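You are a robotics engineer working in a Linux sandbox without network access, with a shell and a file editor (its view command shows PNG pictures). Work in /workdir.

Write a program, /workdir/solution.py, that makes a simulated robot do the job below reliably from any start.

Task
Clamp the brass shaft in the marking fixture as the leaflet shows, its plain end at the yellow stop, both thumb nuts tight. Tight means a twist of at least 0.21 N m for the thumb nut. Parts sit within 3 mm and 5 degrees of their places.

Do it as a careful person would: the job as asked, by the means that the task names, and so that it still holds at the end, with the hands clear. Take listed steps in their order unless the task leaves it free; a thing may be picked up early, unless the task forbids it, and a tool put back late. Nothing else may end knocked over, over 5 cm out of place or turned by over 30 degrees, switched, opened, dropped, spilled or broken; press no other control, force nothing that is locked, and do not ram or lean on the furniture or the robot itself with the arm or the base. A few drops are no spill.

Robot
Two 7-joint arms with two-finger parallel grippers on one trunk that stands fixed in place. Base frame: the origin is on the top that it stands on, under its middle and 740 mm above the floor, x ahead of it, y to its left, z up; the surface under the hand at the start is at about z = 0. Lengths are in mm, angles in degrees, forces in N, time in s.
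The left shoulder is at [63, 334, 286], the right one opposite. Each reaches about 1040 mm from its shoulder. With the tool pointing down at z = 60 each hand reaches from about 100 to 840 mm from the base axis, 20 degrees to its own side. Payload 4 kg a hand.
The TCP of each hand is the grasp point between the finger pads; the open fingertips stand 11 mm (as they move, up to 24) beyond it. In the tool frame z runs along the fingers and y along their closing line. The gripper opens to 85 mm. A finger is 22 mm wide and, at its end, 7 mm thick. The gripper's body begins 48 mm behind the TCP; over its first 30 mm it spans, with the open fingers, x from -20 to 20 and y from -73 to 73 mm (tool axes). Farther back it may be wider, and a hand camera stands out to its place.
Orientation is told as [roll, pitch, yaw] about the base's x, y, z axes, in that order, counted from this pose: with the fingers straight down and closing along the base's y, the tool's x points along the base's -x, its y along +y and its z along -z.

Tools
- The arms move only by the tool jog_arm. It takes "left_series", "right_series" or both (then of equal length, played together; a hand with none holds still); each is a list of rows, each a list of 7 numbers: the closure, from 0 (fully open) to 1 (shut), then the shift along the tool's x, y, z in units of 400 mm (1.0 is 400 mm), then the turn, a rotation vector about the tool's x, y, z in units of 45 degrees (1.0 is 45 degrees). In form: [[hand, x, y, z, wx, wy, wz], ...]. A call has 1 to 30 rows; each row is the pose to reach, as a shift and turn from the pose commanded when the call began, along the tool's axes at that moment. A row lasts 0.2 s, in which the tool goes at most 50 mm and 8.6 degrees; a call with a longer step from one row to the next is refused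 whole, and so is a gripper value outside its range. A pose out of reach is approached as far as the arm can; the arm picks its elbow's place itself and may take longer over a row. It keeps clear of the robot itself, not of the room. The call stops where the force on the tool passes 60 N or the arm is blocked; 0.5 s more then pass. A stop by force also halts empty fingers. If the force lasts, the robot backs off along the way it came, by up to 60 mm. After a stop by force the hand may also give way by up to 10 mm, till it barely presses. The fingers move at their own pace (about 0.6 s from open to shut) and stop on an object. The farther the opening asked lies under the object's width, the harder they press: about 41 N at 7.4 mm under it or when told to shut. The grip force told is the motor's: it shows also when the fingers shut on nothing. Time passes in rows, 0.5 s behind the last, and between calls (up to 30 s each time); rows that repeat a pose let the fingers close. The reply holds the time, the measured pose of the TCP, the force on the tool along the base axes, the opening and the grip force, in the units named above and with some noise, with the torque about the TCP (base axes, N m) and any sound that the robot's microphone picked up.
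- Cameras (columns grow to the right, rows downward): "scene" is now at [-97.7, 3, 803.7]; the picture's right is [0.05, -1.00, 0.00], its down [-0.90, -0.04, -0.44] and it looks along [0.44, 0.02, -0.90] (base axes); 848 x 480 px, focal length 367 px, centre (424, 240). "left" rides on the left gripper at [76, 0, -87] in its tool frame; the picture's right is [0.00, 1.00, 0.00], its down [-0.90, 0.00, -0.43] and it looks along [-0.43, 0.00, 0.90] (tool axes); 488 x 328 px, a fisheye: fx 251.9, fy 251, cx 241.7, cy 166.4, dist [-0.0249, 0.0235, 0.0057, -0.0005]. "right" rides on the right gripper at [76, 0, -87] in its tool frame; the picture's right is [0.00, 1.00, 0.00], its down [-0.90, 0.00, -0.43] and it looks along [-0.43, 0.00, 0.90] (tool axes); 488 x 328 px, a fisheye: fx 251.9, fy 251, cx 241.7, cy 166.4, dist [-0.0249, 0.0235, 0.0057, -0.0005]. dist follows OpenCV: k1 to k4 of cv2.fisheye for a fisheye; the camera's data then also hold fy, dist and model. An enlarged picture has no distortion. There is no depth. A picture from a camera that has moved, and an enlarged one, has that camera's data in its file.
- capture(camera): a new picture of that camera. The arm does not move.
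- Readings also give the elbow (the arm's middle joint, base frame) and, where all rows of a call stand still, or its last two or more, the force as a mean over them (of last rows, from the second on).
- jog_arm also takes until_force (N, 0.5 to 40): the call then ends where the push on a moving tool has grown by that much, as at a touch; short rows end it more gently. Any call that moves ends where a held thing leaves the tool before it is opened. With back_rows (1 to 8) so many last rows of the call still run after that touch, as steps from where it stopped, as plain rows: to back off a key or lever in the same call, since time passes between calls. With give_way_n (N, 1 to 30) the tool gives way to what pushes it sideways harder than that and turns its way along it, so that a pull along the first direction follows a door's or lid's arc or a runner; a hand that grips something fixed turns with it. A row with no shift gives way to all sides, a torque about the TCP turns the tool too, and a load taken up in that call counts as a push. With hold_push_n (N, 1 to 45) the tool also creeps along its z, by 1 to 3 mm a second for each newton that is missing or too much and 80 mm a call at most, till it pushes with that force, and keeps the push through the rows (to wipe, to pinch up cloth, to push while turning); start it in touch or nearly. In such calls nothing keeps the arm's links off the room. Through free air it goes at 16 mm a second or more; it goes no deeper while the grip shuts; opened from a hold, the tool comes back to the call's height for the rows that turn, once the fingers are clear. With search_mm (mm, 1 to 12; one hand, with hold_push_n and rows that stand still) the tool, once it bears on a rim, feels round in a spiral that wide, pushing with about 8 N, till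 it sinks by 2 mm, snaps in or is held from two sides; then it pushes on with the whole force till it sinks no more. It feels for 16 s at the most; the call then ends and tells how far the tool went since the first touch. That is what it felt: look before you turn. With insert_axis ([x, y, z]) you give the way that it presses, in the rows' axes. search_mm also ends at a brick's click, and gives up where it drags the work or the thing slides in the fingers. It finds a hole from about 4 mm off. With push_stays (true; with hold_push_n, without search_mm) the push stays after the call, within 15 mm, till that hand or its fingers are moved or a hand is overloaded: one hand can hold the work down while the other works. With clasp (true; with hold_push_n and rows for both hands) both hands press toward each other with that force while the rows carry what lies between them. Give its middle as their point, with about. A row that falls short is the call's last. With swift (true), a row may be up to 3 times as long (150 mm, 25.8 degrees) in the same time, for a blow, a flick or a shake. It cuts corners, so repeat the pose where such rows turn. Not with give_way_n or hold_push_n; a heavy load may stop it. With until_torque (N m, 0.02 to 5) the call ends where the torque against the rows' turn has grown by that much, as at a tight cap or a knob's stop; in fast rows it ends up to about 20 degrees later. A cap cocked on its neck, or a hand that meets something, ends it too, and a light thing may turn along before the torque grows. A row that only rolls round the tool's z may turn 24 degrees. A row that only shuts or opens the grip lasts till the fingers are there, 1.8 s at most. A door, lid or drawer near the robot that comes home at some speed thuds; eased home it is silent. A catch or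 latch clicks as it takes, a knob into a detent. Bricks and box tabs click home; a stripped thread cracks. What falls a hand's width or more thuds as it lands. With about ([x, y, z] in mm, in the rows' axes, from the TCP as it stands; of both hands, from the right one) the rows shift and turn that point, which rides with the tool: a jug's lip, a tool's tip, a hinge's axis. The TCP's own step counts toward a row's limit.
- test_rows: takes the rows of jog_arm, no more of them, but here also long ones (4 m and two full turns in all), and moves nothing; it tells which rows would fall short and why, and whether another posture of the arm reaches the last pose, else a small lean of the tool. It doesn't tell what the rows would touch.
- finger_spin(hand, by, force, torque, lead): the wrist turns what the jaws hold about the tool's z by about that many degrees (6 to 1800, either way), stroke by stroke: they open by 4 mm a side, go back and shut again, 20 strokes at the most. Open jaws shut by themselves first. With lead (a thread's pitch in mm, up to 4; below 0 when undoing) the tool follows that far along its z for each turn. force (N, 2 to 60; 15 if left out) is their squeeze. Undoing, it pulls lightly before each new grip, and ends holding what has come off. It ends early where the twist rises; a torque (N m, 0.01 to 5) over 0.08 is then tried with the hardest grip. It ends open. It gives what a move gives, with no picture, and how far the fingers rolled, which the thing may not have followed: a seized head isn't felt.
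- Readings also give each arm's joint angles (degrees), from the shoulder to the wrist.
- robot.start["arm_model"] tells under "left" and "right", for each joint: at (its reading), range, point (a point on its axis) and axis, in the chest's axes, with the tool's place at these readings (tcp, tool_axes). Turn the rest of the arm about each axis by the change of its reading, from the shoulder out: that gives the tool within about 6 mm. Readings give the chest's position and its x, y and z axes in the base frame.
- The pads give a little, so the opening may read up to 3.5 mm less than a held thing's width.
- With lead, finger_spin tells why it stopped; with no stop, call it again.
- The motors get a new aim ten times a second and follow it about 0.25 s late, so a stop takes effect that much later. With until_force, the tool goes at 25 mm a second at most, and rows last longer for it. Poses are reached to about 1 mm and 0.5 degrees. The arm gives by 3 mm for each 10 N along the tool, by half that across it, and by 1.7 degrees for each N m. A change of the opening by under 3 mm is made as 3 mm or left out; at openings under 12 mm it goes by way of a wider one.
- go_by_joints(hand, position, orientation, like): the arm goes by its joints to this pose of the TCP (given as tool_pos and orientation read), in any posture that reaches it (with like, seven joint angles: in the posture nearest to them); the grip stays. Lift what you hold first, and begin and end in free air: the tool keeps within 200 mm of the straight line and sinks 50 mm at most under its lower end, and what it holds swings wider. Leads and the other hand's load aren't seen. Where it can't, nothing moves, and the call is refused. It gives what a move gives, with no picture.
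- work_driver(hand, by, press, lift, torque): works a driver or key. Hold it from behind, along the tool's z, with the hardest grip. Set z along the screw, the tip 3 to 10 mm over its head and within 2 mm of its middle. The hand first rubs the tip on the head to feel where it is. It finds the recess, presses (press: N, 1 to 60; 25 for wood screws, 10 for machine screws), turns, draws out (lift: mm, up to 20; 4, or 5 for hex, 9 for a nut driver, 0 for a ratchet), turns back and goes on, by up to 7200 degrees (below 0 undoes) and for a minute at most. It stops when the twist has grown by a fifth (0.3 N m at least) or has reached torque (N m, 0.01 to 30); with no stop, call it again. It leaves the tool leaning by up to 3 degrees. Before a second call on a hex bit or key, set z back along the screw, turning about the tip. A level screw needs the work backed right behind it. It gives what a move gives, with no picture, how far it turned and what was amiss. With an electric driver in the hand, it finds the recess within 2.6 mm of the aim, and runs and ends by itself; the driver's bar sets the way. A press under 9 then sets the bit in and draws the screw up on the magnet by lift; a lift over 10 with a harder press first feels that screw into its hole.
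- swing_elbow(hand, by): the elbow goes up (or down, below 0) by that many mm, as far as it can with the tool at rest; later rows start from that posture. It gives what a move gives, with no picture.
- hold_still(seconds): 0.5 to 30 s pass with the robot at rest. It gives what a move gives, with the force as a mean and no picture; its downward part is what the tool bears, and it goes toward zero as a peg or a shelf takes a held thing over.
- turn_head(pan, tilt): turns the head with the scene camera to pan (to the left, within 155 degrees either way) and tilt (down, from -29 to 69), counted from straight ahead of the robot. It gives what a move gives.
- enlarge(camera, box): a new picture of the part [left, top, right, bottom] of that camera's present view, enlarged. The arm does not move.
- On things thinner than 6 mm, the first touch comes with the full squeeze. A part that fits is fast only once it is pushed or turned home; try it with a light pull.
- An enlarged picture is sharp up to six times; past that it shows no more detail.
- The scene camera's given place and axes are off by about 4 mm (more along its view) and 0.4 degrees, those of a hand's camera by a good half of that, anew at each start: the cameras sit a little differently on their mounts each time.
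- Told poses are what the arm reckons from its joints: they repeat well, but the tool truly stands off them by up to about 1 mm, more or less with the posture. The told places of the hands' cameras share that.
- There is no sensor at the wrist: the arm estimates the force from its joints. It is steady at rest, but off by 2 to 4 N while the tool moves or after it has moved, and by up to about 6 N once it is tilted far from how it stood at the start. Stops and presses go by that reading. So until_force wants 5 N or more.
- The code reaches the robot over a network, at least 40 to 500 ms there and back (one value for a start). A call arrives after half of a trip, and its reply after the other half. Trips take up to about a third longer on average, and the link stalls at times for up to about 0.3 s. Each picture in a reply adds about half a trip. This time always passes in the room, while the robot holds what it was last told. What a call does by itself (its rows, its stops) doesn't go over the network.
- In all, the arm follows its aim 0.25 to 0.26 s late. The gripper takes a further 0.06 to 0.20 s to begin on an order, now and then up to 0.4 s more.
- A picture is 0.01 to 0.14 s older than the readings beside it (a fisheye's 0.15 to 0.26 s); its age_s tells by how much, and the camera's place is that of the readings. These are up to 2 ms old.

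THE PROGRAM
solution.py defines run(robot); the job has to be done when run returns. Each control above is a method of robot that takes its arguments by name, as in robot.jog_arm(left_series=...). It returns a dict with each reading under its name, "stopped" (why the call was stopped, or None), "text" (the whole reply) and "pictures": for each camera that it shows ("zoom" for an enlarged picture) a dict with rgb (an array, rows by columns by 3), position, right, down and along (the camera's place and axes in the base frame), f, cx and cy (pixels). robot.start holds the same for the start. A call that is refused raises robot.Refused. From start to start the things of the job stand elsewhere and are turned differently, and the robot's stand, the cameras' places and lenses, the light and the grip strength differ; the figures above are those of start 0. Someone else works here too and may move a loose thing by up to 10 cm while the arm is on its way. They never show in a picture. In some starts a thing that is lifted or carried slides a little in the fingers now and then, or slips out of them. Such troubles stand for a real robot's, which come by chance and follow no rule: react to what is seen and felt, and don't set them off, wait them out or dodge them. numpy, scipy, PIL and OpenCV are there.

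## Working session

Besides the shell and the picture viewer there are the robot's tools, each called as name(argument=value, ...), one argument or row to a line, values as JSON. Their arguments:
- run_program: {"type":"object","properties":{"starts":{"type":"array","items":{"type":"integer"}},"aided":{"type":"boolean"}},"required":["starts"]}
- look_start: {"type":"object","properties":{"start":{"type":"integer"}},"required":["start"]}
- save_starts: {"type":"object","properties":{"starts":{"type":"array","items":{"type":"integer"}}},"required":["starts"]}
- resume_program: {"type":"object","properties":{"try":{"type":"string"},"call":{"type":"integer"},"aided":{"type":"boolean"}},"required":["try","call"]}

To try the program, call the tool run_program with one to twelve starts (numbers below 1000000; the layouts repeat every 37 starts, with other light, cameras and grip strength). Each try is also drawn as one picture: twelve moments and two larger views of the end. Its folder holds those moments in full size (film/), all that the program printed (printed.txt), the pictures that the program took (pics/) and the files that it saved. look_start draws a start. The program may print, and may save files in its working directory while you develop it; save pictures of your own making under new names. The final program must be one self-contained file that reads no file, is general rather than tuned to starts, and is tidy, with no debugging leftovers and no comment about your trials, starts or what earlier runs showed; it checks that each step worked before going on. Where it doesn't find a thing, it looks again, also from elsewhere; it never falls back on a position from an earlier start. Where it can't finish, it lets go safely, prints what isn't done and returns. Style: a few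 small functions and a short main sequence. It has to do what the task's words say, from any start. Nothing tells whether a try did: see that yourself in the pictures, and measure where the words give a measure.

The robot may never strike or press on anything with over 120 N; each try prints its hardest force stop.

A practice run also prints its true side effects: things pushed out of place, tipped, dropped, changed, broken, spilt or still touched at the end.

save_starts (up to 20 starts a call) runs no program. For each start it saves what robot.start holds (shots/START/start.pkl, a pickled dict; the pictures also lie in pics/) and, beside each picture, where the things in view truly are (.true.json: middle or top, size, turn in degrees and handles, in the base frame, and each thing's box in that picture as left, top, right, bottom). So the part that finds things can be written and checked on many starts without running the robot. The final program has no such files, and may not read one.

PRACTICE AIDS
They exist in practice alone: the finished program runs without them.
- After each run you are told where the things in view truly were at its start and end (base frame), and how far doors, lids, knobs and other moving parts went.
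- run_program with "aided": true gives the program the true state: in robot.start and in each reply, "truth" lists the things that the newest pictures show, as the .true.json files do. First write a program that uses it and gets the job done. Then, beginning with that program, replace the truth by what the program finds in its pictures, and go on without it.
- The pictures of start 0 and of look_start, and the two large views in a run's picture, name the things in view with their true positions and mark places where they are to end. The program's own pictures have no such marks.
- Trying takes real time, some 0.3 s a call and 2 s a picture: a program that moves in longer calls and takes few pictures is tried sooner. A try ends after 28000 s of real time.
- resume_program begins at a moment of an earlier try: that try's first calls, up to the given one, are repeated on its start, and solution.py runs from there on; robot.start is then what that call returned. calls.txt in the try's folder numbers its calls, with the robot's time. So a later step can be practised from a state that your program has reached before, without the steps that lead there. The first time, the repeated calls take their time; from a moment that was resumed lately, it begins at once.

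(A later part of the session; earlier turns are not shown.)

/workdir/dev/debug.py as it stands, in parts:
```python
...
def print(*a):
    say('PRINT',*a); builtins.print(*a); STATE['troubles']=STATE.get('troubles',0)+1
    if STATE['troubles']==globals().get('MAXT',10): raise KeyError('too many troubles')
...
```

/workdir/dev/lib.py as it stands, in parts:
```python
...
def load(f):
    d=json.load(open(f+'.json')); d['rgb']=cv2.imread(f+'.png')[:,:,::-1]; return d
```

```bash
cd /workdir; dev/lf 030_start23 530 720 250 | cut -c1-250 | head -70; dev/py - <<'E'
import pickle, numpy as np
rows=pickle.load(open('/tmp/rows.pkl','rb'))
F=[r for r in rows if r[3]>20 and r[4]>0.6]
print(len(F))
for r in F: print(r[0][-7:],r[1],r[2].split()[-1],'s%.2f gap%.0f d%.0f T%.0f'%r[4:8],'S' if r[8] else '-',r[9].round().astype(int),round(r[10]),end=' | ')
E
```

```text
c530 v094_hold slip (0.1 0.9 -0.5 | 0 0.1 0) a0.99 w21.6 washer(300.7 -387.1 51.2 T0 s1.12) seat right w22 c0.6 L8/8 TRUE[ 0.3 1.1 -1.2]T0
c534 v095_hold slip (-0.1 -0.1 0.2 | 0.1 0 0) a1.05 w21.6 plate (-0.1 0.4 0.3 | 0 0 -0.1) washer(308.4 -156.0 131.2 T0 s1.12) seat right w22 c0.6 L8/8 TRUE[ 0.6 1. -0.2]T1
c537 v096_hold slip (-0.1 -0.1 0.3 | 0 0 0) a1.04 w21.6 plate (0.2 0.1 0.1 | 0 0 0) washer(309.3 -156.0 101.9 T0 s1.12) seat right w22 c0.6 L8/8 TRUE[ 0.7 1. -0.9]T1
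c538 touch left 0.1 moved [ -0.2 0.2 -16. ] dF [ 1.2 1.5 -0.1]
c542 v097_spot washer(309.1 -156.0 79.9 T0 s0.97)
c542 confirm washer(309.1 -156.0 79.9 T0 s0.97) SEATED TRUE[-0.1 1. -1.9]T0
c542 FILL thumb nut
c542 plan nut(292.4 -591.5 7.0 T0 s0.72) seat right w27 c2.3 L0/0 TRUE[1.6 1.5 1. ]T0
c547 v098_spot nut(293.7 -589.2 8.4 T0 s0.61)
c547 plan nut(293.7 -589.2 8.4 T0 s0.61) seat right w27 c1.2 L0/0 TRUE[ 0.3 -0.8 -0.4]T0
c550 v099_spot nut(293.7 -589.6 8.5 T0 s0.70)
c550 plan nut(293.7 -589.6 8.5 T0 s0.70) seat right w27 c1.1 L0/0 TRUE[ 0.3 -0.4 -0.5]T0
c556 touch left 0.3 moved [ 0.2 -0.2 -6.1] dF [ 0.5 1.2 -1. ]
c560 v100_hold slip (0.6 -0.2 -1.3 | 0 0 0) a0.72 w27.6 nut(293.6 -590.2 54.3 T0 s0.70) seat right w27 c0.8 L0/0 TRUE[ 0.4 0.2 -1.3]T0
c564 v101_hold slip (0.4 0.1 0.3 | 0 0 0) a0.70 w27.6 plate (0.6 1.3 0 | 0 0 0.1) nut(308.8 -257.0 137.3 T0 s0.70) seat right w27 c0.8 L0/0 TRUE[ 0.2 -0. -1.3]T0
c567 v102_hold slip (-0.2 -0.2 0 | 0 0 0) a0.71 w27.6 plate (-0.1 0 -0.2 | 0 0 0.1) nut(309.0 -254.3 107.3 T0 s0.70) seat right w27 c0.8 L0/0 TRUE[-0. 0.3 -1.3]T0
c572 touch left 2.9 moved [ -0.3 0. -10.3] dF [2.3 0.1 2.1]
c573 finger_spin stopped: None | fingers rolled: 870.0 strokes: 6 [162.7, 557.7, 330.1] [309.1, -255.4, 112.3]
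c574 finger_spin stopped: None | fingers rolled: 900.0 strokes: 6 [162.7, 557.8, 330.1] [309.0, -255.1, 108.5]
c575 finger_spin stopped: None | fingers rolled: 596.0 strokes: 7 [162.7, 557.7, 330.1] [309.7, -255.5, 108.6]
c576 finger_spin stopped: None | fingers rolled: 581.0 strokes: 7 [162.7, 557.8, 330.1] [308.6, -254.7, 113.2]
c577 finger_spin stopped: the twist at the wrist rose to the torque asked for | fingers rolled: 400.0 strokes: 6 [162.7, 557.8, 330.1] [309.1, -255.1, 115.4]
c579 finger_spin stopped: the jaws are shut, and hold nothing | fingers rolled: 0 strokes: 0 [162.7, 557.8, 330.1] [307.9, -258.4, 119.7]
c580 finger_spin stopped: the jaws are shut, and hold nothing | fingers rolled: 0 strokes: 0 [162.7, 557.8, 330.1] [307.9, -258.4, 119.7]
c581 finger_spin stopped: the jaws are shut, and hold nothing | fingers rolled: 0 strokes: 0 [162.7, 557.8, 330.1] [307.9, -258.4, 119.7]
c582 finger_spin stopped: the jaws are shut, and hold nothing | fingers rolled: 0 strokes: 0 [162.7, 557.8, 330.1] [307.9, -258.4, 119.7]
c583 finger_spin stopped: the jaws are shut, and hold nothing | fingers rolled: 0 strokes: 0 [162.7, 557.8, 330.1] [307.9, -258.4, 119.7]
c584 finger_spin stopped: the jaws are shut, and hold nothing | fingers rolled: 0 strokes: 0 [162.7, 557.8, 330.1] [307.9, -258.4, 119.7]
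c588 v103_spot nut(309.1 -256.4 90.0 T0 s0.91)
c588 confirm nut(309.1 -256.4 90.0 T0 s0.91) loose (-1.7 0.4 0.2 | 0 0 -88.2) TRUE[-0.1 1.4 -2. ]T0
c588 plan nut(309.1 -256.4 90.0 T0 s0.91) seat right w27 c1.1 L0/0 TRUE[-0.1 1.4 -2. ]T0
c591 v104_spot nut(309.0 -256.4 89.9 T0 s0.76)
c591 plan nut(309.0 -256.4 89.9 T0 s0.76) seat right w27 c1.0 L0/0 TRUE[-0. 1.4 -1.9]T0
c594 v105_spot nut(309.6 -256.2 89.9 T0 s0.90)
c594 plan nut(309.6 -256.2 89.9 T0 s0.90) seat right w27 c1.0 L0/0 TRUE[-0.6 1.2 -1.9]T0
c598 touch left 0 moved [-0.3 0.1 -5.9] dF [-1.9 0. -0.6]
c599 finger_spin stopped: None | fingers rolled: 678.0 strokes: 6 [162.7, 557.8, 330.1] [308.9, -254.9, 113.1]
c600 finger_spin stopped: the twist at the wrist rose to the torque asked for | fingers rolled: 241.0 strokes: 6 [162.7, 557.8, 330.1] [310.0, -255.0, 116.6]
c602 finger_spin stopped: the jaws are shut, and hold nothing | fingers rolled: 0 strokes: 0 [162.7, 557.8, 330.1] [308.6, -255.4, 120.0]
c603 finger_spin stopped: the jaws are shut, and hold nothing | fingers rolled: 0 strokes: 0 [162.7, 557.8, 330.1] [308.6, -255.4, 120.0]
c604 finger_spin stopped: the jaws are shut, and hold nothing | fingers rolled: 0 strokes: 0 [162.7, 557.8, 330.1] [308.6, -255.4, 120.0]
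c605 finger_spin stopped: the jaws are shut, and hold nothing | fingers rolled: 0 strokes: 0 [162.7, 557.8, 330.1] [308.6, -255.4, 120.0]
c606 finger_spin stopped: the jaws are shut, and hold nothing | fingers rolled: 0 strokes: 0 [162.7, 557.8, 330.1] [308.6, -255.4, 120.0]
c607 finger_spin stopped: the jaws are shut, and hold nothing | fingers rolled: 0 strokes: 0 [162.7, 557.8, 330.1] [308.6, -255.4, 120.0]
c608 finger_spin stopped: the jaws are shut, and hold nothing | fingers rolled: 0 strokes: 0 [162.7, 557.8, 330.1] [308.6, -255.4, 120.0]
c609 finger_spin stopped: the jaws are shut, and hold nothing | fingers rolled: 0 strokes: 0 [162.7, 557.8, 330.1] [308.6, -255.4, 120.0]
c610 finger_spin stopped: the jaws are shut, and hold nothing | fingers rolled: 0 strokes: 0 [162.7, 557.8, 330.1] [308.6, -255.4, 120.0]
c611 finger_spin stopped: the jaws are shut, and hold nothing | fingers rolled: 0 strokes: 0 [162.7, 557.8, 330.1] [308.6, -255.4, 120.0]
c612 finger_spin stopped: the jaws are shut, and hold nothing | fingers rolled: 0 strokes: 0 [162.7, 557.8, 330.1] [308.6, -255.4, 120.0]
c613 finger_spin stopped: the jaws are shut, and hold nothing | fingers rolled: 0 strokes: 0 [162.7, 557.8, 330.1] [308.6, -255.4, 120.0]
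c617 v106_spot nut(309.2 -256.3 89.8 T0 s0.72)
c617 confirm nut(309.2 -256.3 89.8 T0 s0.71) loose (0.1 -0.1 0 | 0 0 166.1) TRUE[-0.2 1.3 -1.8]T0
c617 plan nut(309.2 -256.3 89.8 T0 s0.72) seat right w27 c1.1 L0/0 TRUE[-0.2 1.3 -1.8]T0
c620 v107_spot nut(309.2 -256.5 90.1 T0 s0.70)
c620 plan nut(309.2 -256.5 90.1 T0 s0.70) seat right w27 c1.0 L0/0 TRUE[-0.2 1.5 -2.1]T0
c623 v108_spot nut(309.6 -256.1 90.2 T0 s0.83)
c623 plan nut(309.6 -256.1 90.2 T0 s0.83) seat right w27 c1.0 L0/0 TRUE[-0.6 1.1 -2.2]T0
c627 touch left -0.4 moved [ 0.1 -0.3 -6.6] dF [-2. 0.4 0.3]
c628 finger_spin stopped: None | fingers rolled: 810.0 strokes: 7 [162.7, 557.8, 330.1] [309.1, -255.7, 114.8]
c630 finger_spin stopped: the jaws are shut, and hold nothing | fingers rolled: 0 strokes: 0 [162.7, 557.8, 330.1] [309.3, -256.5, 119.7]
c631 finger_spin stopped: the jaws are shut, and hold nothing | fingers rolled: 0 strokes: 0 [162.7, 557.8, 330.1] [309.3, -256.5, 119.7]
c632 finger_spin stopped: the jaws are shut, and hold nothing | fingers rolled: 0 strokes: 0 [162.7, 557.8, 330.1] [309.3, -256.5, 119.7]
c633 finger_spin stopped: the jaws are shut, and hold nothing | fingers rolled: 0 strokes: 0 [162.7, 557.8, 330.1] [309.3, -256.5, 119.7]
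c634 finger_spin stopped: the jaws are shut, and hold nothing | fingers rolled: 0 strokes: 0 [162.7, 557.8, 330.1] [309.3, -256.5, 119.6]
c635 finger_spin stopped: the jaws are shut, and hold nothing | fingers rolled: 0 strokes: 0 [162.7, 557.8, 330.1] [309.3, -256.5, 119.7]
c636 finger_spin stopped: the jaws are shut, and hold nothing | fingers rolled: 0 strokes: 0 [162.7, 557.8, 330.1] [309.3, -256.5, 119.7]
c637 finger_spin stopped: the jaws are shut, and hold nothing | fingers rolled: 0 strokes: 0 [162.7, 557.8, 330.1] [309.3, -256.5, 119.6]
c638 finger_spin stopped: the jaws are shut, and hold nothing | fingers rolled: 0 strokes: 0 [162.7, 557.8, 330.1] [309.3, -256.5, 119.7]
c639 finger_spin stopped: the jaws are shut, and hold nothing | fingers rolled: 0 strokes: 0 [162.7, 557.8, 330.1] [309.3, -256.5, 119.7]
c640 finger_spin stopped: the jaws are shut, and hold nothing | fingers rolled: 0 strokes: 0 [162.7, 557.8, 330.1] [309.3, -256.5, 119.7]
102
_start7 v043 nut s0.68 gap0 d274 T90 S [ 267 -448   21] 49 | _start5 v049 washer s0.95 gap2 d390 T20 - [395  82  10] 18 | _start1 v002 nut s0.81 gap0 d501 T90 - [101 348  14] 54 | start14 v001 nut s0.74 gap0 d903 T90 - [ 312 -253   31] 58 | start14 v002 nut s0.74 gap-0 d501 T90 - [102 347  13] 54 | start14 v088 nut s1.15 gap-0 d223 T90 S [ 475 -253   15] 81 | start14 v088 nut s1.12 gap-0 d226 T90 S [ 479 -230   15] 77 | start14 v118 washer s0.75 gap-0 d379 T29 - [ 340 -491   12] 17 | start21 v011 nut s0.75 gap0 d273 T90 - [443  52  14] 65 | start21 v023 washer s0.63 gap0 d271 T29 - [ 211 -402   14] 29 | start21 v054 washer s0.62 gap-0 d264 T29 - [ 228 -401   15] 29 | start21 v078 nut s0.83 gap0 d214 T90 - [ 443 -144   14] 75 | start21 v092 nut s0.84 gap-0 d249 T90 - [ 443 -233   15] 56 | start21 v113 nut s1.22 gap0 d235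 T90 - [ 307 -397   20] 77 | start25 v002 nut s0.60 gap0 d497 T90 - [101 348  14] 54 | start29 v002 nut s0.61 gap-0 d496 T24 S [ 90 366  11] 55 | start29 v010 nut s0.85 gap15 d372 T31 - [334 -80  28] 31 | start29 v010 nut s0.77 gap15 d365 T30 - [364 -80  28] 32 | start29 v020 nut s0.62 gap0 d494 T26 - [ 96 365  12] 55 | start29 v029 nut s0.70 gap-0 d503 T90 - [109 339  15] 53 | start14 v001 nut s0.67 gap-0 d902 T90 - [ 312 -253   32] 58 | start14 v063 washer s0.77 gap0 d326 T33 - [ 237 -346   10] 34 | start14 v076 washer s0.64 gap1 d376 T19 - [ 271 -544   13] 20 | start14 v090 washer s0.63 gap0 d362 T26 - [ 327 -193   25] 26 | start14 v091 nut s0.61 gap10 d205 T95 - [ 298 -225   43] 73 | _start2 v036 nut s0.69 gap-0 d232 T90 S [ 291 -234   21] 75 | _start2 v037 nut s0.62 gap-0 d212 T90 S [ 292 -257   21] 84 | _start2 v042 nut s0.88 gap15 d322 T33 - [206 174  27] 34 | _start2 v042 nut s0.74 gap15 d327 T33 - [243 174  27] 33 | _start2 v055 nut s0.88 gap15 d322 T33 - [205 174  27] 34 | _start2 v055 nut s0.85 gap15 d330 T32 - [257 174  28] 33 | _start2 v055 washer s0.62 gap16 d337 T32 - [232 186  25] 33 | _start2 v091 nut s0.61 gap2 d267 T25 - [316 -86  14] 15 | _start2 v094 nut s0.66 gap2 d279 T25 - [302 -87  14] 14 | start24 v014 washer s0.73 gap0 d421 T0 - [212 -31   7] 17 | start24 v099 washer s0.66 gap-0 d297 T30 S [ 218 -264   27] 32 | start24 v099 washer s0.63 gap14 d288 T32 S [ 203 -273   27] 33 | start24 v134 nut s0.74 gap18 d255 T26 - [ 163 -141   31] 32 | start24 v143 nut s0.68 gap-3 d378 T27 - [219 -41  17] 26 | start24 v143 nut s0.64 gap17 d332 T27 - [306 -17  30] 27 | start24 v145 nut s0.75 gap3 d360 T26 S [281 -36  19] 27 | start24 v145 nut s0.68 gap3 d357 T26 S [305 -37  19] 27 | start25 v001 washer s0.61 gap-0 d930 T26 - [ 339 -262   25] 57 | start29 v004 post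 s0.64 gap0 d182 T0 - [ 266 -157   45] 82 | start29 v010 nut s0.87 gap15 d372 T32 - [334 -80  28] 31 | start29 v010 nut s0.80 gap15 d364 T32 - [366 -80  28] 32 | start29 v075 nut s0.73 gap14 d341 T24 - [376 -61  30] 20 | start29 v075 nut s0.72 gap16 d373 T24 - [318 -65  28] 19 | start29 v077 nut s0.68 gap16 d371 T24 - [322 -65  28] 18 | start29 v077 nut s0.65 gap14 d343 T25 - [370 -61  30] 20 | start29 v079 nut s0.74 gap15 d340 T25 - [376 -61  30] 20 | start29 v079 nut s0.65 gap16 d375 T23 - [314 -65  28] 18 | start29 v081 nut s0.71 gap16 d355 T23 - [353 -66  28] 20 | start29 v083 nut s0.71 gap16 d356 T24 - [346 -65  28] 20 | start29 v085 nut s0.70 gap16 d374 T23 - [310 -65  28] 18 | start29 v085 nut s0.68 gap15 d342 T24 - [366 -62  30] 20 | start29 v092 nut s0.68 gap14 d349 T23 - [362 -63  30] 20 | start29 v094 nut s0.64 gap2 d397 T23 - [315 -90  18] 19 | start29 v097 nut s0.68 gap-2 d401 T23 - [313 -95  16] 19 | start29 v100 nut s0.73 gap16 d374 T24 - [311 -65  28] 18 | start29 v100 nut s0.69 gap15 d341 T24 - [367 -61  30] 20 | start29 v103 nut s0.71 gap16 d370 T24 S [324 -65  28] 19 | start29 v103 nut s0.69 gap16 d359 T24 S [343 -65  28] 19 | start29 v104 nut s0.74 gap17 d390 T27 - [304 -73  29] 23 | start29 v104 nut s0.74 gap17 d375 T26 - [333 -74  29] 24 | _start5 v010 washer s0.67 gap-4 d390 T31 - [ 195 -200   11] 33 | _start5 v015 washer s0.89 gap2 d277 T39 - [ 195 -199   12] 39 | _start5 v030 washer s0.64 gap-0 d364 T22 - [ 247 -403   14] 21 | _start5 v032 washer s0.70 gap0 d507 T0 - [ 135 -672    4] 10 | _start5 v034 washer s1.01 gap3 d452 T18 - [407 -64  10] 15 | _start5 v034 washer s0.98 gap3 d410 T18 - [398  37  10] 17 | _start5 v034 washer s0.97 gap3 d403 T19 - [396  63  10] 17 | start16 v034 washer s0.64 gap-0 d320 T37 - [ 146 -161   16] 32 | start16 v040 nut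 s0.73 gap7 d272 T27 - [293 199  19] 24 | start16 v040 washer s0.62 gap16 d257 T27 - [292 226  24] 24 | start16 v045 nut s0.72 gap0 d285 T27 - [289 183  17] 23 | start16 v045 washer s0.67 gap16 d256 T27 - [292 226  24] 24 | start16 v045 washer s0.64 gap16 d244 T27 - [293 254  24] 26 | start16 v046 post s0.64 gap-13 d287 T90 S [279 196  10] 24 | start16 v051 nut s0.69 gap15 d256 T26 S [306 196  26] 24 | start16 v051 nut s0.62 gap7 d234 T28 - [293 280  19] 28 | start16 v051 washer s0.62 gap16 d261 T27 S [292 208  24] 24 | start16 v051 washer s0.62 gap16 d240 T27 - [293 255  24] 26 | start16 v052 nut s0.74 gap7 d260 T27 - [293 221  19] 25 | start16 v061 nut s0.64 gap15 d248 T26 - [306 215  26] 24 | start16 v061 nut s0.63 gap15 d236 T27 - [307 241  27] 26 | start16 v061 washer s0.61 gap16 d276 T27 - [292 185  24] 22 | start16 v087 washer s0.61 gap6 d325 T35 - [ 112 -299   15] 29 | start23 v004 post s0.70 gap-3 d244 T90 - [ 290 -153   24] 55 | start25 v001 washer s0.61 gap-0 d930 T26 S [ 339 -262   26] 57 | start25 v020 washer s0.75 gap4 d282 T30 - [ 285 -338   12] 30 | start25 v020 washer s0.66 gap-2 d301 T30 - [ 334 -345    8] 29 | start25 v021 washer s0.94 gap-2 d234 T34 S [ 349 -346    9] 35 | start25 v021 washer s0.88 gap-2 d235 T34 - [ 305 -346    9] 35 | start25 v021 washer s0.85 gap-2 d233 T34 S [ 335 -346    9] 35 | start25 v023 washer s0.77 gap-0 d256 T26 - [258 110  24] 24 | start25 v024 washer s0.62 gap14 d123 T22 - [227 -24  21] 19 | _start4 v034 nut s0.67 gap-0 d231 T90 S [ 291 -466   22] 85 | _start4 v036 nut s0.61 gap-0 d216 T90 S [ 291 -394   22] 73 | _start4 v052 nut s0.62 gap6 d215 T90 S [ 291 -426   28] 60 | _start4 v052 nut s0.61 gap6 d198 T90 S [ 292 -383   28] 71 | _start5 v028 nut s0.65 gap7 d183 T35 S [175 123  20] 37 | 
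```

```bash
cd /workdir; grep -E "finger_spin|confirm nut|FILL thumb" runs/030_start23/log.txt | grep -v "hold nothing" | cut -c1-330 | sed -E 's/\[162.7, 557.[0-9], 330.1\]//'; echo; for r in 030_start4 030_start5 030_start25 027_start2 027_start14 027_start24 027_start29; do echo $r; grep -E "finger_spin|confirm nut" runs/$r/log.txt | cut -c1-250 | sed -E 's/\[16[0-9.]+, -?55[0-9.]+, 3[0-9.]+\]//; s/hardest press.*N//; s/finger_spin stopped: //; s/the twist at the wrist rose to the//; s/^\[[0-9]+s //; s/fingers rolled: //' | tr '\n' ' '; echo; done
```

```text
[1081s c542] FILL thumb nut
[1194s c573] finger_spin stopped: None | fingers rolled: 870.0 strokes: 6  [309.1, -255.4, 112.3]
[1266s c574] finger_spin stopped: None | fingers rolled: 900.0 strokes: 6  [309.0, -255.1, 108.5]
[1335s c575] finger_spin stopped: None | fingers rolled: 596.0 strokes: 7  [309.7, -255.5, 108.6]
[1400s c576] finger_spin stopped: None | fingers rolled: 581.0 strokes: 7  [308.6, -254.7, 113.2]
[1466s c577] finger_spin stopped: the twist at the wrist rose to the torque asked for | fingers rolled: 400.0 strokes: 6  [309.1, -255.1, 115.4]
[1494s c578] finger_spin stopped: the grip shut on nothing | fingers rolled: -310.0 strokes: 2  [307.9, -258.4, 119.7]
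[1513s c588] confirm nut(309.1 -256.4 90.0 T0 s0.91) loose (-1.7 0.4 0.2 | 0.0 0.0 -88.2) TRUE[-0.1  1.4 -2. ]T0
[1604s c599] finger_spin stopped: None | fingers rolled: 678.0 strokes: 6  [308.9, -254.9, 113.1]
[1652s c600] finger_spin stopped: the twist at the wrist rose to the torque asked for | fingers rolled: 241.0 strokes: 6  [310.0, -255.0, 116.6]
[1724s c601] finger_spin stopped: the grip shut on nothing | fingers rolled: -584.0 strokes: 7  [308.6, -255.4, 120.0]
[1757s c617] confirm nut(309.2 -256.3 89.8 T0 s0.71) loose (0.1 -0.1 -0.0 | -0.0 -0.0 166.1) TRUE[-0.2  1.3 -1.8]T0
[1856s c628] finger_spin stopped: None | fingers rolled: 810.0 strokes: 7  [309.1, -255.7, 114.8]
[1912s c629] finger_spin stopped: the grip shut on nothing | fingers rolled: 302.0 strokes: 5  [309.1, -256.5, 119.7]
[1947s c646] confirm nut(309.9 -255.0 90.2 T0 s0.85) loose (-0.8 -1.9 0.0 | 0.0 -0.0 165.2) TRUE[-0.9 -0.  -2.2]T0
[2015s c661] finger_spin stopped: the twist at the wrist rose to the torque asked for | fingers rolled: 264.0 strokes: 4  [308.5, -254.9, 111.2]
[2019s c664] confirm nut(309.1 -254.9 89.7 T0 s0.00) SEATED  TRUE[-0.1 -0.1 -1.7]T0
[2019s c664] FILL thumb nut
[2073s c693] confirm nut(139.2 -160.8 8.3 T0 s0.76) loose (1.1 -0.3 0.1 | 0.0 -0.0 -3.4) TRUE[-1.2  1.8 -0.3]T0
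[2200s c730] finger_spin stopped: None | fingers rolled: 900.0 strokes: 6 [308.9, -154.9, 113.7] [161.5, -558.2, 331.7]
[2271s c731] finger_spin stopped: None | fingers rolled: 900.0 strokes: 6 [309.0, -155.3, 111.0] [161.5, -558.2, 331.7]
[2325s c732] finger_spin stopped: the twist at the wrist rose to the torque asked for | fingers rolled: 409.0 strokes: 5 [309.4, -155.0, 110.3] [161.5, -558.2, 331.7]
[2329s c736] confirm nut(308.4 -154.1 90.6 T0 s0.00) SEATED  TRUE[ 0.6 -0.9 -2.6]T0

030_start4
c527] confirm nut(99.6 -120.7 9.5 T0 s0.89) loose (0.7 -0.2 0.1 | 0.0 -0.0 -1.0) TRUE[-0.6 -0.3 -1.5]T0 c562] None | 890.0 strokes: 6 [259.1, -204.4, 114.8]  c563] None | 900.0 strokes: 6 [259.7, -204.6, 113.2]  c564]  torque asked for | 399.0 strokes: 5 [259.3, -204.7, 111.2]  c568] confirm nut(259.6 -202.7 91.2 T0 s0.00) SEATED  TRUE[-0.6 -2.3 -3.2]T0 c602] confirm nut(99.8 -119.8 9.8 T0 s0.95) loose (0.1 -0.3 0.1 | 0.0 -0.0 -0.1) TRUE[-1.8 -1.2 -1.8]T0 c634] None | 900.0 strokes: 6 [259.3, -105.5, 114.6]  c635] None | 900.0 strokes: 6 [259.3, -104.3, 110.9]  c636]  torque asked for | 367.0 strokes: 5 [259.3, -104.8, 110.0]  c640] confirm nut(260.4 -101.7 91.2 T0 s0.00) SEATED  TRUE[-1.4 -3.3 -3.2]T0 
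030_start5
c529] confirm nut(400.7 -381.2 16.1 T90 s0.97) loose (0.1 -0.1 1.4 | 0.1 -0.0 0.0) TRUE[ 1.3  0.2 -2.1]T90 c562] confirm nut(539.9 -359.9 9.6 T0 s0.77) loose (-0.0 -0.1 -0.0 | -0.0 0.0 3.6) TRUE[ 1.1  0.9 -1.6]T0 c593] None | 920.0 strokes: 6  [258.1, -105.2, 113.6] c594] None | 720.0 strokes: 5  [258.5, -105.5, 110.4] c595]  torque asked for | 524.0 strokes: 5  [259.1, -105.7, 108.7] c599] confirm nut(261.0 -104.5 90.5 T0 s0.00) SEATED  TRUE[-2.  -0.5 -2.5]T0 c629] confirm nut(99.1 -160.0 9.2 T0 s0.95) loose (0.9 -0.0 0.2 | 0.0 -0.0 -0.5) TRUE[-0.1  1.  -1.2]T0 c656] None | 910.0 strokes: 6 [259.1, -5.0, 115.7]  c657] None | 900.0 strokes: 6 [258.7, -5.3, 112.7]  c658]  torque asked for | 373.0 strokes: 5 [258.5, -5.2, 112.1]  c662] confirm nut(257.7 -5.0 90.9 T0 s0.00) SEATED  TRUE[ 1.3 -0.  -2.9]T0 
030_start25
c750] None | 910.0 strokes: 6  [309.1, -255.2, 114.2] c751] None | 720.0 strokes: 5  [309.0, -255.4, 111.9] c752]  torque asked for | 553.0 strokes: 6  [309.0, -255.0, 109.7] c756] confirm nut(309.5 -255.4 90.8 T0 s0.00) SEATED  TRUE[-0.5  0.4 -2.8]T0 c847] confirm nut(140.1 -159.7 9.3 T0 s0.94) loose (-0.3 0.1 0.0 | -0.0 -0.0 1.1) TRUE[-0.1 -4.3 -1.3]T0 c885] None | 900.0 strokes: 6 [308.6, -154.3, 114.9]  c886] None | 900.0 strokes: 6 [308.8, -154.8, 112.2]  c887]  torque asked for | 373.0 strokes: 5 [308.6, -155.3, 111.2]  c891] confirm nut(311.4 -155.1 91.1 T0 s0.00) SEATED  TRUE[-2.4  0.1 -3.1]T0 
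027_start2
c431] None | 950.0 strokes: 6 [258.9, -4.7, 114.7]  c432] None | 900.0 strokes: 6 [258.9, -4.9, 113.3]  c433]  torque asked for | 321.0 strokes: 4 [258.6, -5.0, 112.1]  c437] confirm nut(259.5 -7.0 90.2 T0 s0.00) SEATED  TRUE[-0.5  2.  -2.2]T0 c503] confirm nut(403.4 -176.3 15.2 T90 s0.55) loose (0.1 -5.0 1.1 | -0.3 -0.0 -0.0) TRUE[ 0.6 -0.7 -1.2]T90 c573] confirm nut(540.2 -199.9 8.7 T0 s0.71) loose (-0.2 -0.0 0.0 | -0.0 0.0 1.1) TRUE[ 0.8 -1.1 -0.7]T0 c599] None | 870.0 strokes: 6  [259.1, 94.8, 115.1] c600] None | 900.0 strokes: 6  [258.6, 95.0, 112.6] c601] None | 479.0 strokes: 6  [258.0, 95.1, 111.6] c602]  torque asked for | 1.0 strokes: 2  [257.4, 95.8, 111.6] c606] confirm nut(259.6 95.4 89.9 T0 s0.00) SEATED  TRUE[-0.6 -0.4 -1.9]T0 
027_start14
c557] None | 880.0 strokes: 6  [309.3, -255.3, 111.6] c558] None | 900.0 strokes: 6  [309.0, -255.1, 109.6] c559]  torque asked for | 399.0 strokes: 5  [309.2, -254.9, 107.9] c563] confirm nut(309.4 -255.2 89.1 T0 s0.00) SEATED  TRUE[-0.4  0.2 -1.1]T0 c586] confirm nut(140.5 -160.0 7.7 T0 s0.88) loose (-0.3 0.4 0.1 | 0.0 -0.0 -0.8) TRUE[ 1.5 -0.   0.3]T0 c619] None | 1030.0 strokes: 6 [308.8, -154.5, 113.6]  c620] None | 910.0 strokes: 6 [308.9, -154.6, 111.2]  c621]  torque asked for | 244.0 strokes: 4 [309.4, -155.8, 110.8]  c625] confirm nut(310.3 -154.4 90.1 T0 s0.00) SEATED  TRUE[-1.3 -0.6 -2.1]T0 
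027_start24
c640] confirm nut(101.2 -120.2 16.3 T90 s0.88) loose (-0.2 0.8 -1.0 | -0.1 0.0 -0.0) TRUE[-2.2  0.2 -2.3]T90 c665] confirm nut(99.9 -120.1 16.3 T90 s0.94) loose (-0.2 -0.0 0.1 | -0.4 0.0 0.0) TRUE[-2.9  0.1 -2.3]T90 c839] confirm nut(540.3 220.6 9.6 T0 s0.72) loose (0.1 -0.7 0.1 | -0.0 0.0 -3.3) TRUE[ 1.7  1.4 -1.6]T0 c868] None | 970.0 strokes: 6 [258.5, -205.1, 115.1]  c869] None | 900.0 strokes: 6 [258.5, -205.1, 113.6]  c870]  torque asked for | 303.0 strokes: 5 [259.2, -204.8, 112.4]  c874] confirm nut(256.9 -204.5 90.8 T0 s0.00) SEATED  TRUE[ 2.1 -0.5 -2.8]T0 c902] confirm nut(99.4 -120.2 9.4 T0 s0.84) loose (0.3 -0.5 0.1 | 0.0 -0.0 -0.7) TRUE[-2.4 -0.8 -1.4]T0 c931] None | 900.0 strokes: 6 [258.7, -104.8, 114.6]  c932] None | 900.0 strokes: 6 [258.7, -105.4, 112.2]  c933]  torque asked for | 399.0 strokes: 5 [258.6, -105.0, 111.0]  c937] confirm nut(257.5 -106.3 90.9 T0 s0.00) SEATED  TRUE[ 1.5  1.3 -2.9]T0 
027_start29
c375] confirm nut(458.3 102.0 15.3 T90 s0.94) loose (0.1 -2.6 0.8 | 0.1 0.0 -0.2) TRUE[-1.3  1.  -1.3]T90 c588] confirm nut(460.6 100.0 8.9 T0 s0.77) loose (-0.3 -0.6 0.1 | -0.0 0.0 1.9) TRUE[ 0.4 -0.  -0.9]T0 c616] None | 940.0 strokes: 6 [308.3, -255.3, 114.5]  c617] None | 900.0 strokes: 6 [308.7, -255.4, 112.1]  c618]  torque asked for | 322.0 strokes: 4 [308.6, -255.7, 111.1]  c622] confirm nut(309.5 -255.7 90.5 T0 s0.00) SEATED  TRUE[-0.5  0.7 -2.5]T0 c651] confirm nut(139.9 -160.3 9.1 T0 s0.84) loose (0.3 0.1 0.1 | 0.0 -0.0 -3.1) TRUE[-1.9  0.3 -1.1]T0 c684] None | 900.0 strokes: 6 [309.1, -155.3, 116.1]  c685] None | 900.0 strokes: 6 [309.0, -155.5, 113.2]  c686]  torque asked for | 373.0 strokes: 5 [308.8, -155.8, 113.0]  c690] confirm nut(308.2 -155.2 91.1 T0 s0.00) SEATED  TRUE[ 0.8  0.2 -3.1]T0 
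```

```bash
cd /workdir; grep -n finger_spin runs/030_start23/calls.txt | head -4; cat > /tmp/exp3.py <<'E'
import numpy as np
LOG=open('log.txt','a')
def say(*a): LOG.write(' '.join(map(str,a))+'\n'); LOG.flush()
def show(tag,r): say(tag,r['clock'],r['right_tool_pos'],r['right_orientation'],'F',r['right_ft_force'],'T',r['right_torque'],'w',r['right_grip_width'],'g',r['right_grip_force'],'q7',r['right_joint angles'][6],r.get('stopped'),[l for l in r['text'].splitlines() if 'roll' in l or 'heard' in l or 'stroke' in l])
def run(robot):
    show('start',robot.start)
    show('spin',robot.finger_spin(hand='right',by=300,lead=1.25,torque=0.3))
    def jog(c,a,z=0,**k): return robot.jog_arm(right_series=[[c,0,0,z/400,0,0,a/45*t] for t in np.arange(1,int(abs(a)/8)+2)/(int(abs(a)/8)+1)],**k)
    for stroke in range(2):
        show('open',jog(1-36/85,0)); show('back',jog(1-36/85,-70))
        show('shut',jog(1,0)); show('rest',robot.hold_still(seconds=1))
        for i in range(14):
            show(f'{i}',robot.jog_arm(right_series=[[1,0,0,0,0,0,10/45*t] for t in (.5,1,1,1,1)]))
    for i in range(10):
        show(f'-{i}',robot.jog_arm(right_series=[[1,0,0,0,0,0,-3/45*t] for t in (.5,1,1,1,1)]))
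E
cp /tmp/exp3.py solution.py
```

```text
573:573 1194.0 s finger_spin
574:574 1266.4 s finger_spin
575:575 1334.8 s finger_spin
576:576 1400.2 s finger_spin
```

resume_program(
  try="030_start23",
  call=574,
  aided=true,
)

```text
start 23: the program ran to its end; ended at 1377 s after 47 calls; force stops 0; side effects: clamp nut is still touched; picture: runs/032_start23/film.png
truly, at the start (base frame, mm): end stop middle [206.0, 5.0, 10.0], turned -146.0 degrees; turned brass shaft middle [355.0, -502.0, 18.0], turned 79.0 degrees; vee block middle [444.0, -94.0, 21.0], turned -157.0 degrees; heel post middle [113.0, -116.0, 27.0], turned -176.0 degrees; clamp strap middle [430.0, -258.0, 8.0], turned -20.0 degrees; thick washer middle [302.0, -386.0, 9.0], turned -84.0 degrees; vee block middle [444.0, -176.0, 21.0], turned 0.0 degrees; heel post middle [325.0, -314.0, 31.0], turned -4.0 degrees; clamp strap middle [435.0, -562.0, 8.0], turned 18.0 degrees; thick washer middle [304.0, -472.0, 9.0], turned -89.0 degrees; thumb nut middle [178.0, -483.0, 8.0], turned 149.0 degrees; thumb nut middle [294.0, -590.0, 8.0], turned 21.0 degrees; leaflet middle [598.0, -204.0, 133.0], turned -94.0 degrees
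truly, at the end (base frame, mm): end stop middle [280.0, -281.0, 33.0], turned -90.0 degrees; turned brass shaft middle [280.0, -197.0, 49.0], turned -90.0 degrees; vee block middle [280.0, -155.0, 28.0], turned -90.0 degrees; heel post middle [342.0, -155.0, 34.0], turned 166.0 degrees; clamp strap middle [311.0, -256.0, 68.0], turned -90.0 degrees; thick washer middle [309.0, -155.0, 78.0], turned -87.0 degrees; vee block middle [280.0, -255.0, 28.0], turned -90.0 degrees; heel post middle [343.0, -255.0, 34.0], turned -4.0 degrees; clamp strap middle [311.0, -155.0, 68.0], turned -90.0 degrees; thick washer middle [309.0, -255.0, 78.0], turned -89.0 degrees; thumb nut middle [178.0, -483.0, 8.0], turned 149.0 degrees; thumb nut middle [309.0, -255.0, 88.0], turned -26.0 degrees; leaflet middle [598.0, -204.0, 133.0], turned -94.0 degrees
```

```bash
cd /workdir; cut -c1-220 runs/032_start23/log.txt
```

```text
start 1266.4 [309.0, -254.9, 108.7] [-0.6, 0.5, -60.1] F [0.9, 2.1, -2.2] T [-0.29, 0.22, 0.09] w 41.6 g 0.0 q7 -175.1 None ['fingers rolled: 900.0', 'strokes: 6']
spin 1297.4 [308.6, -255.2, 107.6] [0.3, 0.6, 0.0] F [2.5, 0.7, -2.5] T [-0.23, 0.47, 0.13] w 41.6 g 0.0 q7 -131.0 None ['fingers rolled: 300.0', 'strokes: 3']
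open 1298.7 [308.6, -255.2, 107.6] [0.3, 0.6, 0.0] F [2.4, 0.8, -2.6] T [-0.23, 0.47, 0.12] w 36.3 g 0.1 q7 -131.0 None []
back 1301.3 [309.0, -254.5, 108.1] [1.0, 0.1, 69.9] F [0.6, 0.7, -1.2] T [-0.09, 0.2, 0.06] w 36.3 g 0.0 q7 -78.9 None []
shut 1302.6 [309.3, -254.7, 108.0] [0.9, 0.1, 69.8] F [1.7, 0.2, -1.2] T [-0.1, 0.11, 0.04] w 28.1 g 21.2 q7 -79.0 None []
rest 1304.4 [309.3, -254.7, 108.0] [0.9, 0.1, 69.8] F [2.1, -0.2, -1.2] T [-0.1, 0.11, 0.03] w 28.1 g 21.7 q7 -79.0 None []
0 1306.2 [309.4, -254.8, 108.0] [1.0, 0.1, 59.9] F [0.2, 0.8, -1.9] T [-0.24, -0.06, 0.08] w 28.1 g 21.4 q7 -86.1 None []
1 1308.0 [309.4, -254.7, 108.0] [0.8, 0.4, 50.0] F [0.4, 1.6, -2.9] T [-0.38, 0.13, 0.14] w 27.6 g 21.6 q7 -93.9 None []
2 1309.8 [309.4, -254.9, 107.9] [0.8, 0.3, 39.9] F [1.3, 1.3, -2.5] T [-0.21, 0.0, 0.18] w 27.6 g 21.9 q7 -101.0 None []
3 1311.7 [309.3, -254.9, 108.0] [0.4, 0.4, 30.1] F [-0.9, 1.0, -0.5] T [-0.29, -0.07, 0.12] w 27.6 g 22.0 q7 -108.8 None []
4 1313.5 [309.5, -254.9, 107.9] [0.4, 0.8, 19.9] F [-3.4, 3.9, -0.8] T [-0.69, -0.42, 0.15] w 27.6 g 21.6 q7 -116.7 None []
5 1315.3 [309.4, -255.0, 107.9] [0.4, 0.6, 10.1] F [-1.5, 1.8, -1.7] T [-0.39, -0.07, 0.13] w 27.6 g 21.9 q7 -123.3 None []
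6 1317.2 [309.4, -255.0, 107.9] [0.4, 0.5, 0.0] F [1.0, 0.1, -3.6] T [-0.07, 0.14, 0.12] w 27.6 g 22.1 q7 -131.0 None []
7 1319.0 [309.5, -255.0, 107.9] [0.1, 0.9, -9.8] F [0.3, -0.4, -2.6] T [0.07, 0.16, 0.03] w 27.6 g 21.4 q7 -139.2 None []
8 1320.8 [309.4, -255.1, 107.9] [0.1, 0.9, -19.9] F [-0.6, 0.1, -2.7] T [-0.21, -0.02, 0.17] w 27.6 g 21.6 q7 -147.1 None []
9 1322.7 [309.4, -255.1, 108.0] [-0.1, 0.6, -29.9] F [2.2, 1.7, -2.2] T [-0.28, -0.06, 0.09] w 27.1 g 21.5 q7 -155.5 None []
10 1324.5 [309.3, -255.1, 108.0] [0.0, 0.6, -39.7] F [0.9, 1.8, -2.5] T [-0.29, 0.22, 0.11] w 27.1 g 21.9 q7 -163.4 None []
11 1326.4 [309.3, -255.0, 108.0] [-0.4, 0.6, -49.7] F [0.0, 2.5, -2.4] T [-0.38, 0.07, 0.17] w 27.1 g 21.5 q7 -171.0 None []
12 1328.2 [309.1, -254.9, 108.1] [-0.3, 0.6, -59.8] F [0.1, 0.3, -1.7] T [-0.17, 0.15, 0.25] w 27.1 g 22.0 q7 -174.9 None []
13 1330.1 [309.1, -254.5, 108.4] [-0.7, 0.3, -69.7] F [-1.5, -0.5, -1.0] T [-0.16, 0.06, 0.41] w 27.1 g 22.7 q7 -175.2 None []
open 1331.3 [309.1, -254.9, 107.4] [-0.7, 0.3, -70.2] F [-0.4, 0.4, -3.0] T [-0.15, -0.03, 0.19] w 36.8 g 0.1 q7 -175.7 None []
back 1334.0 [309.0, -254.6, 107.6] [0.1, 0.8, 0.1] F [-0.9, -2.5, -3.2] T [0.38, 0.05, 0.16] w 36.8 g 0.1 q7 -113.4 None []
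shut 1335.4 [309.3, -255.3, 107.7] [0.2, 0.8, 0.1] F [-1.5, -3.4, -3.0] T [0.34, 0.02, 0.17] w 27.6 g 21.9 q7 -113.2 None []
rest 1337.2 [309.3, -255.4, 107.7] [0.3, 0.8, 0.0] F [-1.4, -3.8, -2.8] T [0.39, 0.02, 0.12] w 27.6 g 22.5 q7 -113.2 None []
0 1339.0 [309.6, -255.4, 107.9] [0.1, 0.6, -9.7] F [0.9, -1.1, -2.6] T [-0.13, -0.22, 0.34] w 27.1 g 21.6 q7 -121.5 None []
1 1340.9 [308.8, -255.2, 107.9] [0.0, 0.8, -19.8] F [-0.5, 0.5, -2.6] T [-0.07, 0.16, 0.26] w 27.6 g 22.1 q7 -130.6 None []
2 1342.7 [308.9, -255.2, 107.9] [-0.1, 0.7, -29.9] F [0.1, 0.3, -1.9] T [-0.11, 0.23, 0.15] w 28.1 g 21.8 q7 -139.5 None []
3 1344.5 [308.8, -255.1, 107.9] [-0.1, 0.6, -39.9] F [0.0, 2.4, -3.1] T [-0.35, 0.14, 0.08] w 27.1 g 21.4 q7 -148.5 None []
4 1346.4 [309.1, -255.3, 108.0] [-0.4, 0.7, -49.8] F [1.6, 1.4, -3.1] T [-0.33, 0.4, 0.27] w 27.6 g 21.6 q7 -157.1 None []
5 1348.3 [308.8, -254.8, 107.9] [-0.3, 0.7, -59.7] F [1.7, 0.6, -4.0] T [0.01, 0.32, 0.15] w 28.1 g 22.1 q7 -165.9 None []
6 1350.1 [308.8, -254.6, 108.0] [-0.4, 0.3, -70.0] F [3.2, -0.5, -2.1] T [0.08, 0.52, 0.03] w 27.1 g 21.9 q7 -175.3 None []
7 1351.9 [309.1, -254.4, 108.8] [-0.7, 0.5, -79.9] F [-0.2, 0.6, -0.7] T [-0.13, 0.11, 0.29] w 27.6 g 21.4 q7 -175.1 None []
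8 1352.9 [309.1, -254.5, 108.8] [-0.5, 0.6, -81.0] F [4.1, 2.6, -1.3] T [-0.08, 0.22, 0.33] w 27.6 g 21.8 q7 -174.9 None []
9 1353.9 [309.0, -254.7, 108.8] [-0.3, 0.9, -81.7] F [4.3, 5.1, -0.5] T [0.05, 0.24, 0.21] w 27.6 g 22.1 q7 -175.0 None []
10 1355.0 [309.0, -254.9, 108.7] [-0.2, 1.0, -82.3] F [7.2, 8.2, -1.9] T [-0.02, 0.16, 0.27] w 27.6 g 21.4 q7 -175.5 None []
11 1356.1 [308.9, -255.2, 108.3] [0.1, 1.0, -82.6] F [7.2, 8.4, -1.3] T [-0.07, 0.09, 0.24] w 27.6 g 21.6 q7 -175.5 None []
12 1357.1 [308.9, -255.5, 108.3] [0.2, 1.3, -83.2] F [10.4, 9.8, -2.6] T [0.08, 0.05, 0.2] w 27.6 g 21.3 q7 -175.7 None []
13 1358.2 [308.6, -255.8, 108.4] [0.5, 1.6, -83.3] F [13.7, 12.6, -4.3] T [0.14, 0.06, 0.25] w 27.6 g 22.0 q7 -175.3 None []
-0 1360.0 [309.0, -256.7, 108.3] [0.5, 1.3, -80.7] F [14.3, 11.5, -3.4] T [-0.12, 0.17, 0.14] w 27.6 g 21.9 q7 -174.7 None []
-1 1361.8 [309.2, -257.6, 108.4] [0.7, 1.2, -77.8] F [13.1, 10.4, -2.5] T [-0.13, 0.08, 0.23] w 27.1 g 21.6 q7 -174.1 None []
-2 1363.7 [309.4, -258.1, 108.4] [0.7, 1.2, -75.3] F [12.6, 10.7, -2.3] T [-0.17, -0.04, -0.03] w 26.9 g 21.2 q7 -173.8 None []
-3 1365.5 [309.5, -258.5, 108.6] [0.8, 0.9, -72.1] F [11.9, 9.3, -2.1] T [-0.34, 0.08, -0.15] w 27.1 g 21.8 q7 -171.0 None []
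-4 1367.3 [309.8, -258.9, 108.5] [1.0, 0.6, -69.2] F [15.2, 9.6, -2.4] T [-0.4, 0.07, -0.03] w 27.6 g 21.7 q7 -168.5 None []
-5 1369.2 [310.4, -259.4, 108.5] [0.7, 0.8, -66.2] F [13.7, 6.2, -1.6] T [-0.39, -0.1, -0.1] w 27.6 g 21.4 q7 -166.0 None []
-6 1371.0 [310.7, -259.7, 108.5] [0.8, 0.6, -63.6] F [16.0, 3.8, -2.0] T [-0.07, 0.21, -0.05] w 27.6 g 21.7 q7 -163.8 None []
-7 1372.9 [311.1, -259.6, 108.1] [0.8, 0.4, -60.3] F [16.5, 2.6, -2.4] T [-0.07, 0.05, 0.02] w 28.1 g 21.4 q7 -161.0 None []
-8 1374.8 [311.2, -259.4, 108.1] [0.9, 0.6, -57.4] F [16.3, 2.7, -1.9] T [0.0, -0.14, 0.02] w 28.1 g 21.6 q7 -158.2 None []
-9 1376.6 [311.3, -259.0, 108.2] [1.0, 0.6, -54.0] F [15.1, 3.8, -2.3] T [0.24, -0.18, -0.05] w 28.1 g 21.5 q7 -155.3 None []
```

```bash
cd /workdir; grep -rh "grip_force\|'g'" runs/00*/printed.txt runs/00*/log.txt 2>/dev/null | head -5; cat > /tmp/exp3.py <<'E'
import numpy as np
LOG=open('log.txt','a')
def say(*a): LOG.write(' '.join(map(str,a))+'\n'); LOG.flush()
def show(tag,r): say(tag,r['clock'],r['right_tool_pos'],r['right_orientation'],'F',r['right_ft_force'],'T',r['right_torque'],'w',r['right_grip_width'],'g',r['right_grip_force'],r['left_grip_width'],r['left_grip_force'],'q7',r['right_joint angles'][6],r.get('stopped'),[l for l in r['text'].splitlines() if 'roll' in l or 'heard' in l or 'stroke' in l])
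def run(robot):
    def jog(c,a,z=0,**k): return robot.jog_arm(right_series=[[c,0,0,z/400*t,0,0,a/45*t] for t in np.arange(1,int(abs(a)/8)+2)/(int(abs(a)/8)+1)],**k)
    show('left shut',robot.jog_arm(left_series=[[1,0,0,0,0,0,0]]*8))
    show('left open',robot.jog_arm(left_series=[[0,0,0,0,0,0,0]]*3))
    z0=108.7
    for tq,by in ((0.45,1800),(0.45,300),(0.35,300),(0.28,300),(0.24,300)):
        r=robot.finger_spin(hand='right',by=by,lead=1.25,torque=tq); show(f'spin {tq}',r)
        show('down',jog(1-r['right_grip_width']/85,0,r['right_tool_pos'][2]-z0))
    show('back',jog(1-40/85,-60))
    show('shut',jog(1,0)); show('rest',robot.hold_still(seconds=1))
    for i in range(12):
        show(f'-{i}',robot.jog_arm(right_series=[[1,0,0,0,0,0,-4/45*t] for t in (.5,1)]))
E
cp /tmp/exp3.py solution.py
```

```text
left_grip_force: 0.0
right_grip_force: 0.0
head pan, tilt: [4.3, 66.4] dict_keys(['stopped', 'text', 'clock', 'left_tool_pos', 'left_orientation', 'left_ft_force', 'left_torque', 'left_grip_width', 'left_grip_force', 'left_joint angles', 'left_elbow', 'right_tool_pos', 'right_orientation', 'right_ft_force', 'right_torque', 'right_grip_width', 'right_grip_force', 'right_joint angles', 'right_elbow', "left joints allow a turn about the tool's z of", 'chest position', 'chest axes', 'head pan, tilt', 'pictures']) dict_keys([]) 15.568314790725708
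left_grip_force: 0.1
right_grip_force: 0.1
```

resume_program(
  try="030_start23",
  call=574,
  aided=true,
)

```text
start 23: the program ran to its end; ended at 1470 s after 27 calls; force stops 0; side effects: clamp nut is still touched; picture: runs/033_start23/film.png
truly, at the start (base frame, mm): end stop middle [206.0, 5.0, 10.0], turned -146.0 degrees; turned brass shaft middle [355.0, -502.0, 18.0], turned 79.0 degrees; vee block middle [444.0, -94.0, 21.0], turned -157.0 degrees; heel post middle [113.0, -116.0, 27.0], turned -176.0 degrees; clamp strap middle [430.0, -258.0, 8.0], turned -20.0 degrees; thick washer middle [302.0, -386.0, 9.0], turned -84.0 degrees; vee block middle [444.0, -176.0, 21.0], turned 0.0 degrees; heel post middle [325.0, -314.0, 31.0], turned -4.0 degrees; clamp strap middle [435.0, -562.0, 8.0], turned 18.0 degrees; thick washer middle [304.0, -472.0, 9.0], turned -89.0 degrees; thumb nut middle [178.0, -483.0, 8.0], turned 149.0 degrees; thumb nut middle [294.0, -590.0, 8.0], turned 21.0 degrees; leaflet middle [598.0, -204.0, 133.0], turned -94.0 degrees
truly, at the end (base frame, mm): end stop middle [280.0, -281.0, 33.0], turned -90.0 degrees; turned brass shaft middle [280.0, -197.0, 49.0], turned -90.0 degrees; vee block middle [280.0, -155.0, 28.0], turned -90.0 degrees; heel post middle [342.0, -155.0, 34.0], turned 166.0 degrees; clamp strap middle [311.0, -256.0, 68.0], turned -90.0 degrees; thick washer middle [309.0, -155.0, 78.0], turned -87.0 degrees; vee block middle [280.0, -255.0, 28.0], turned -90.0 degrees; heel post middle [343.0, -255.0, 34.0], turned -4.0 degrees; clamp strap middle [311.0, -155.0, 68.0], turned -90.0 degrees; thick washer middle [309.0, -255.0, 78.0], turned -89.0 degrees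; thumb nut middle [309.0, -255.0, 88.0], turned -35.0 degrees; leaflet middle [598.0, -204.0, 133.0], turned -94.0 degrees
```

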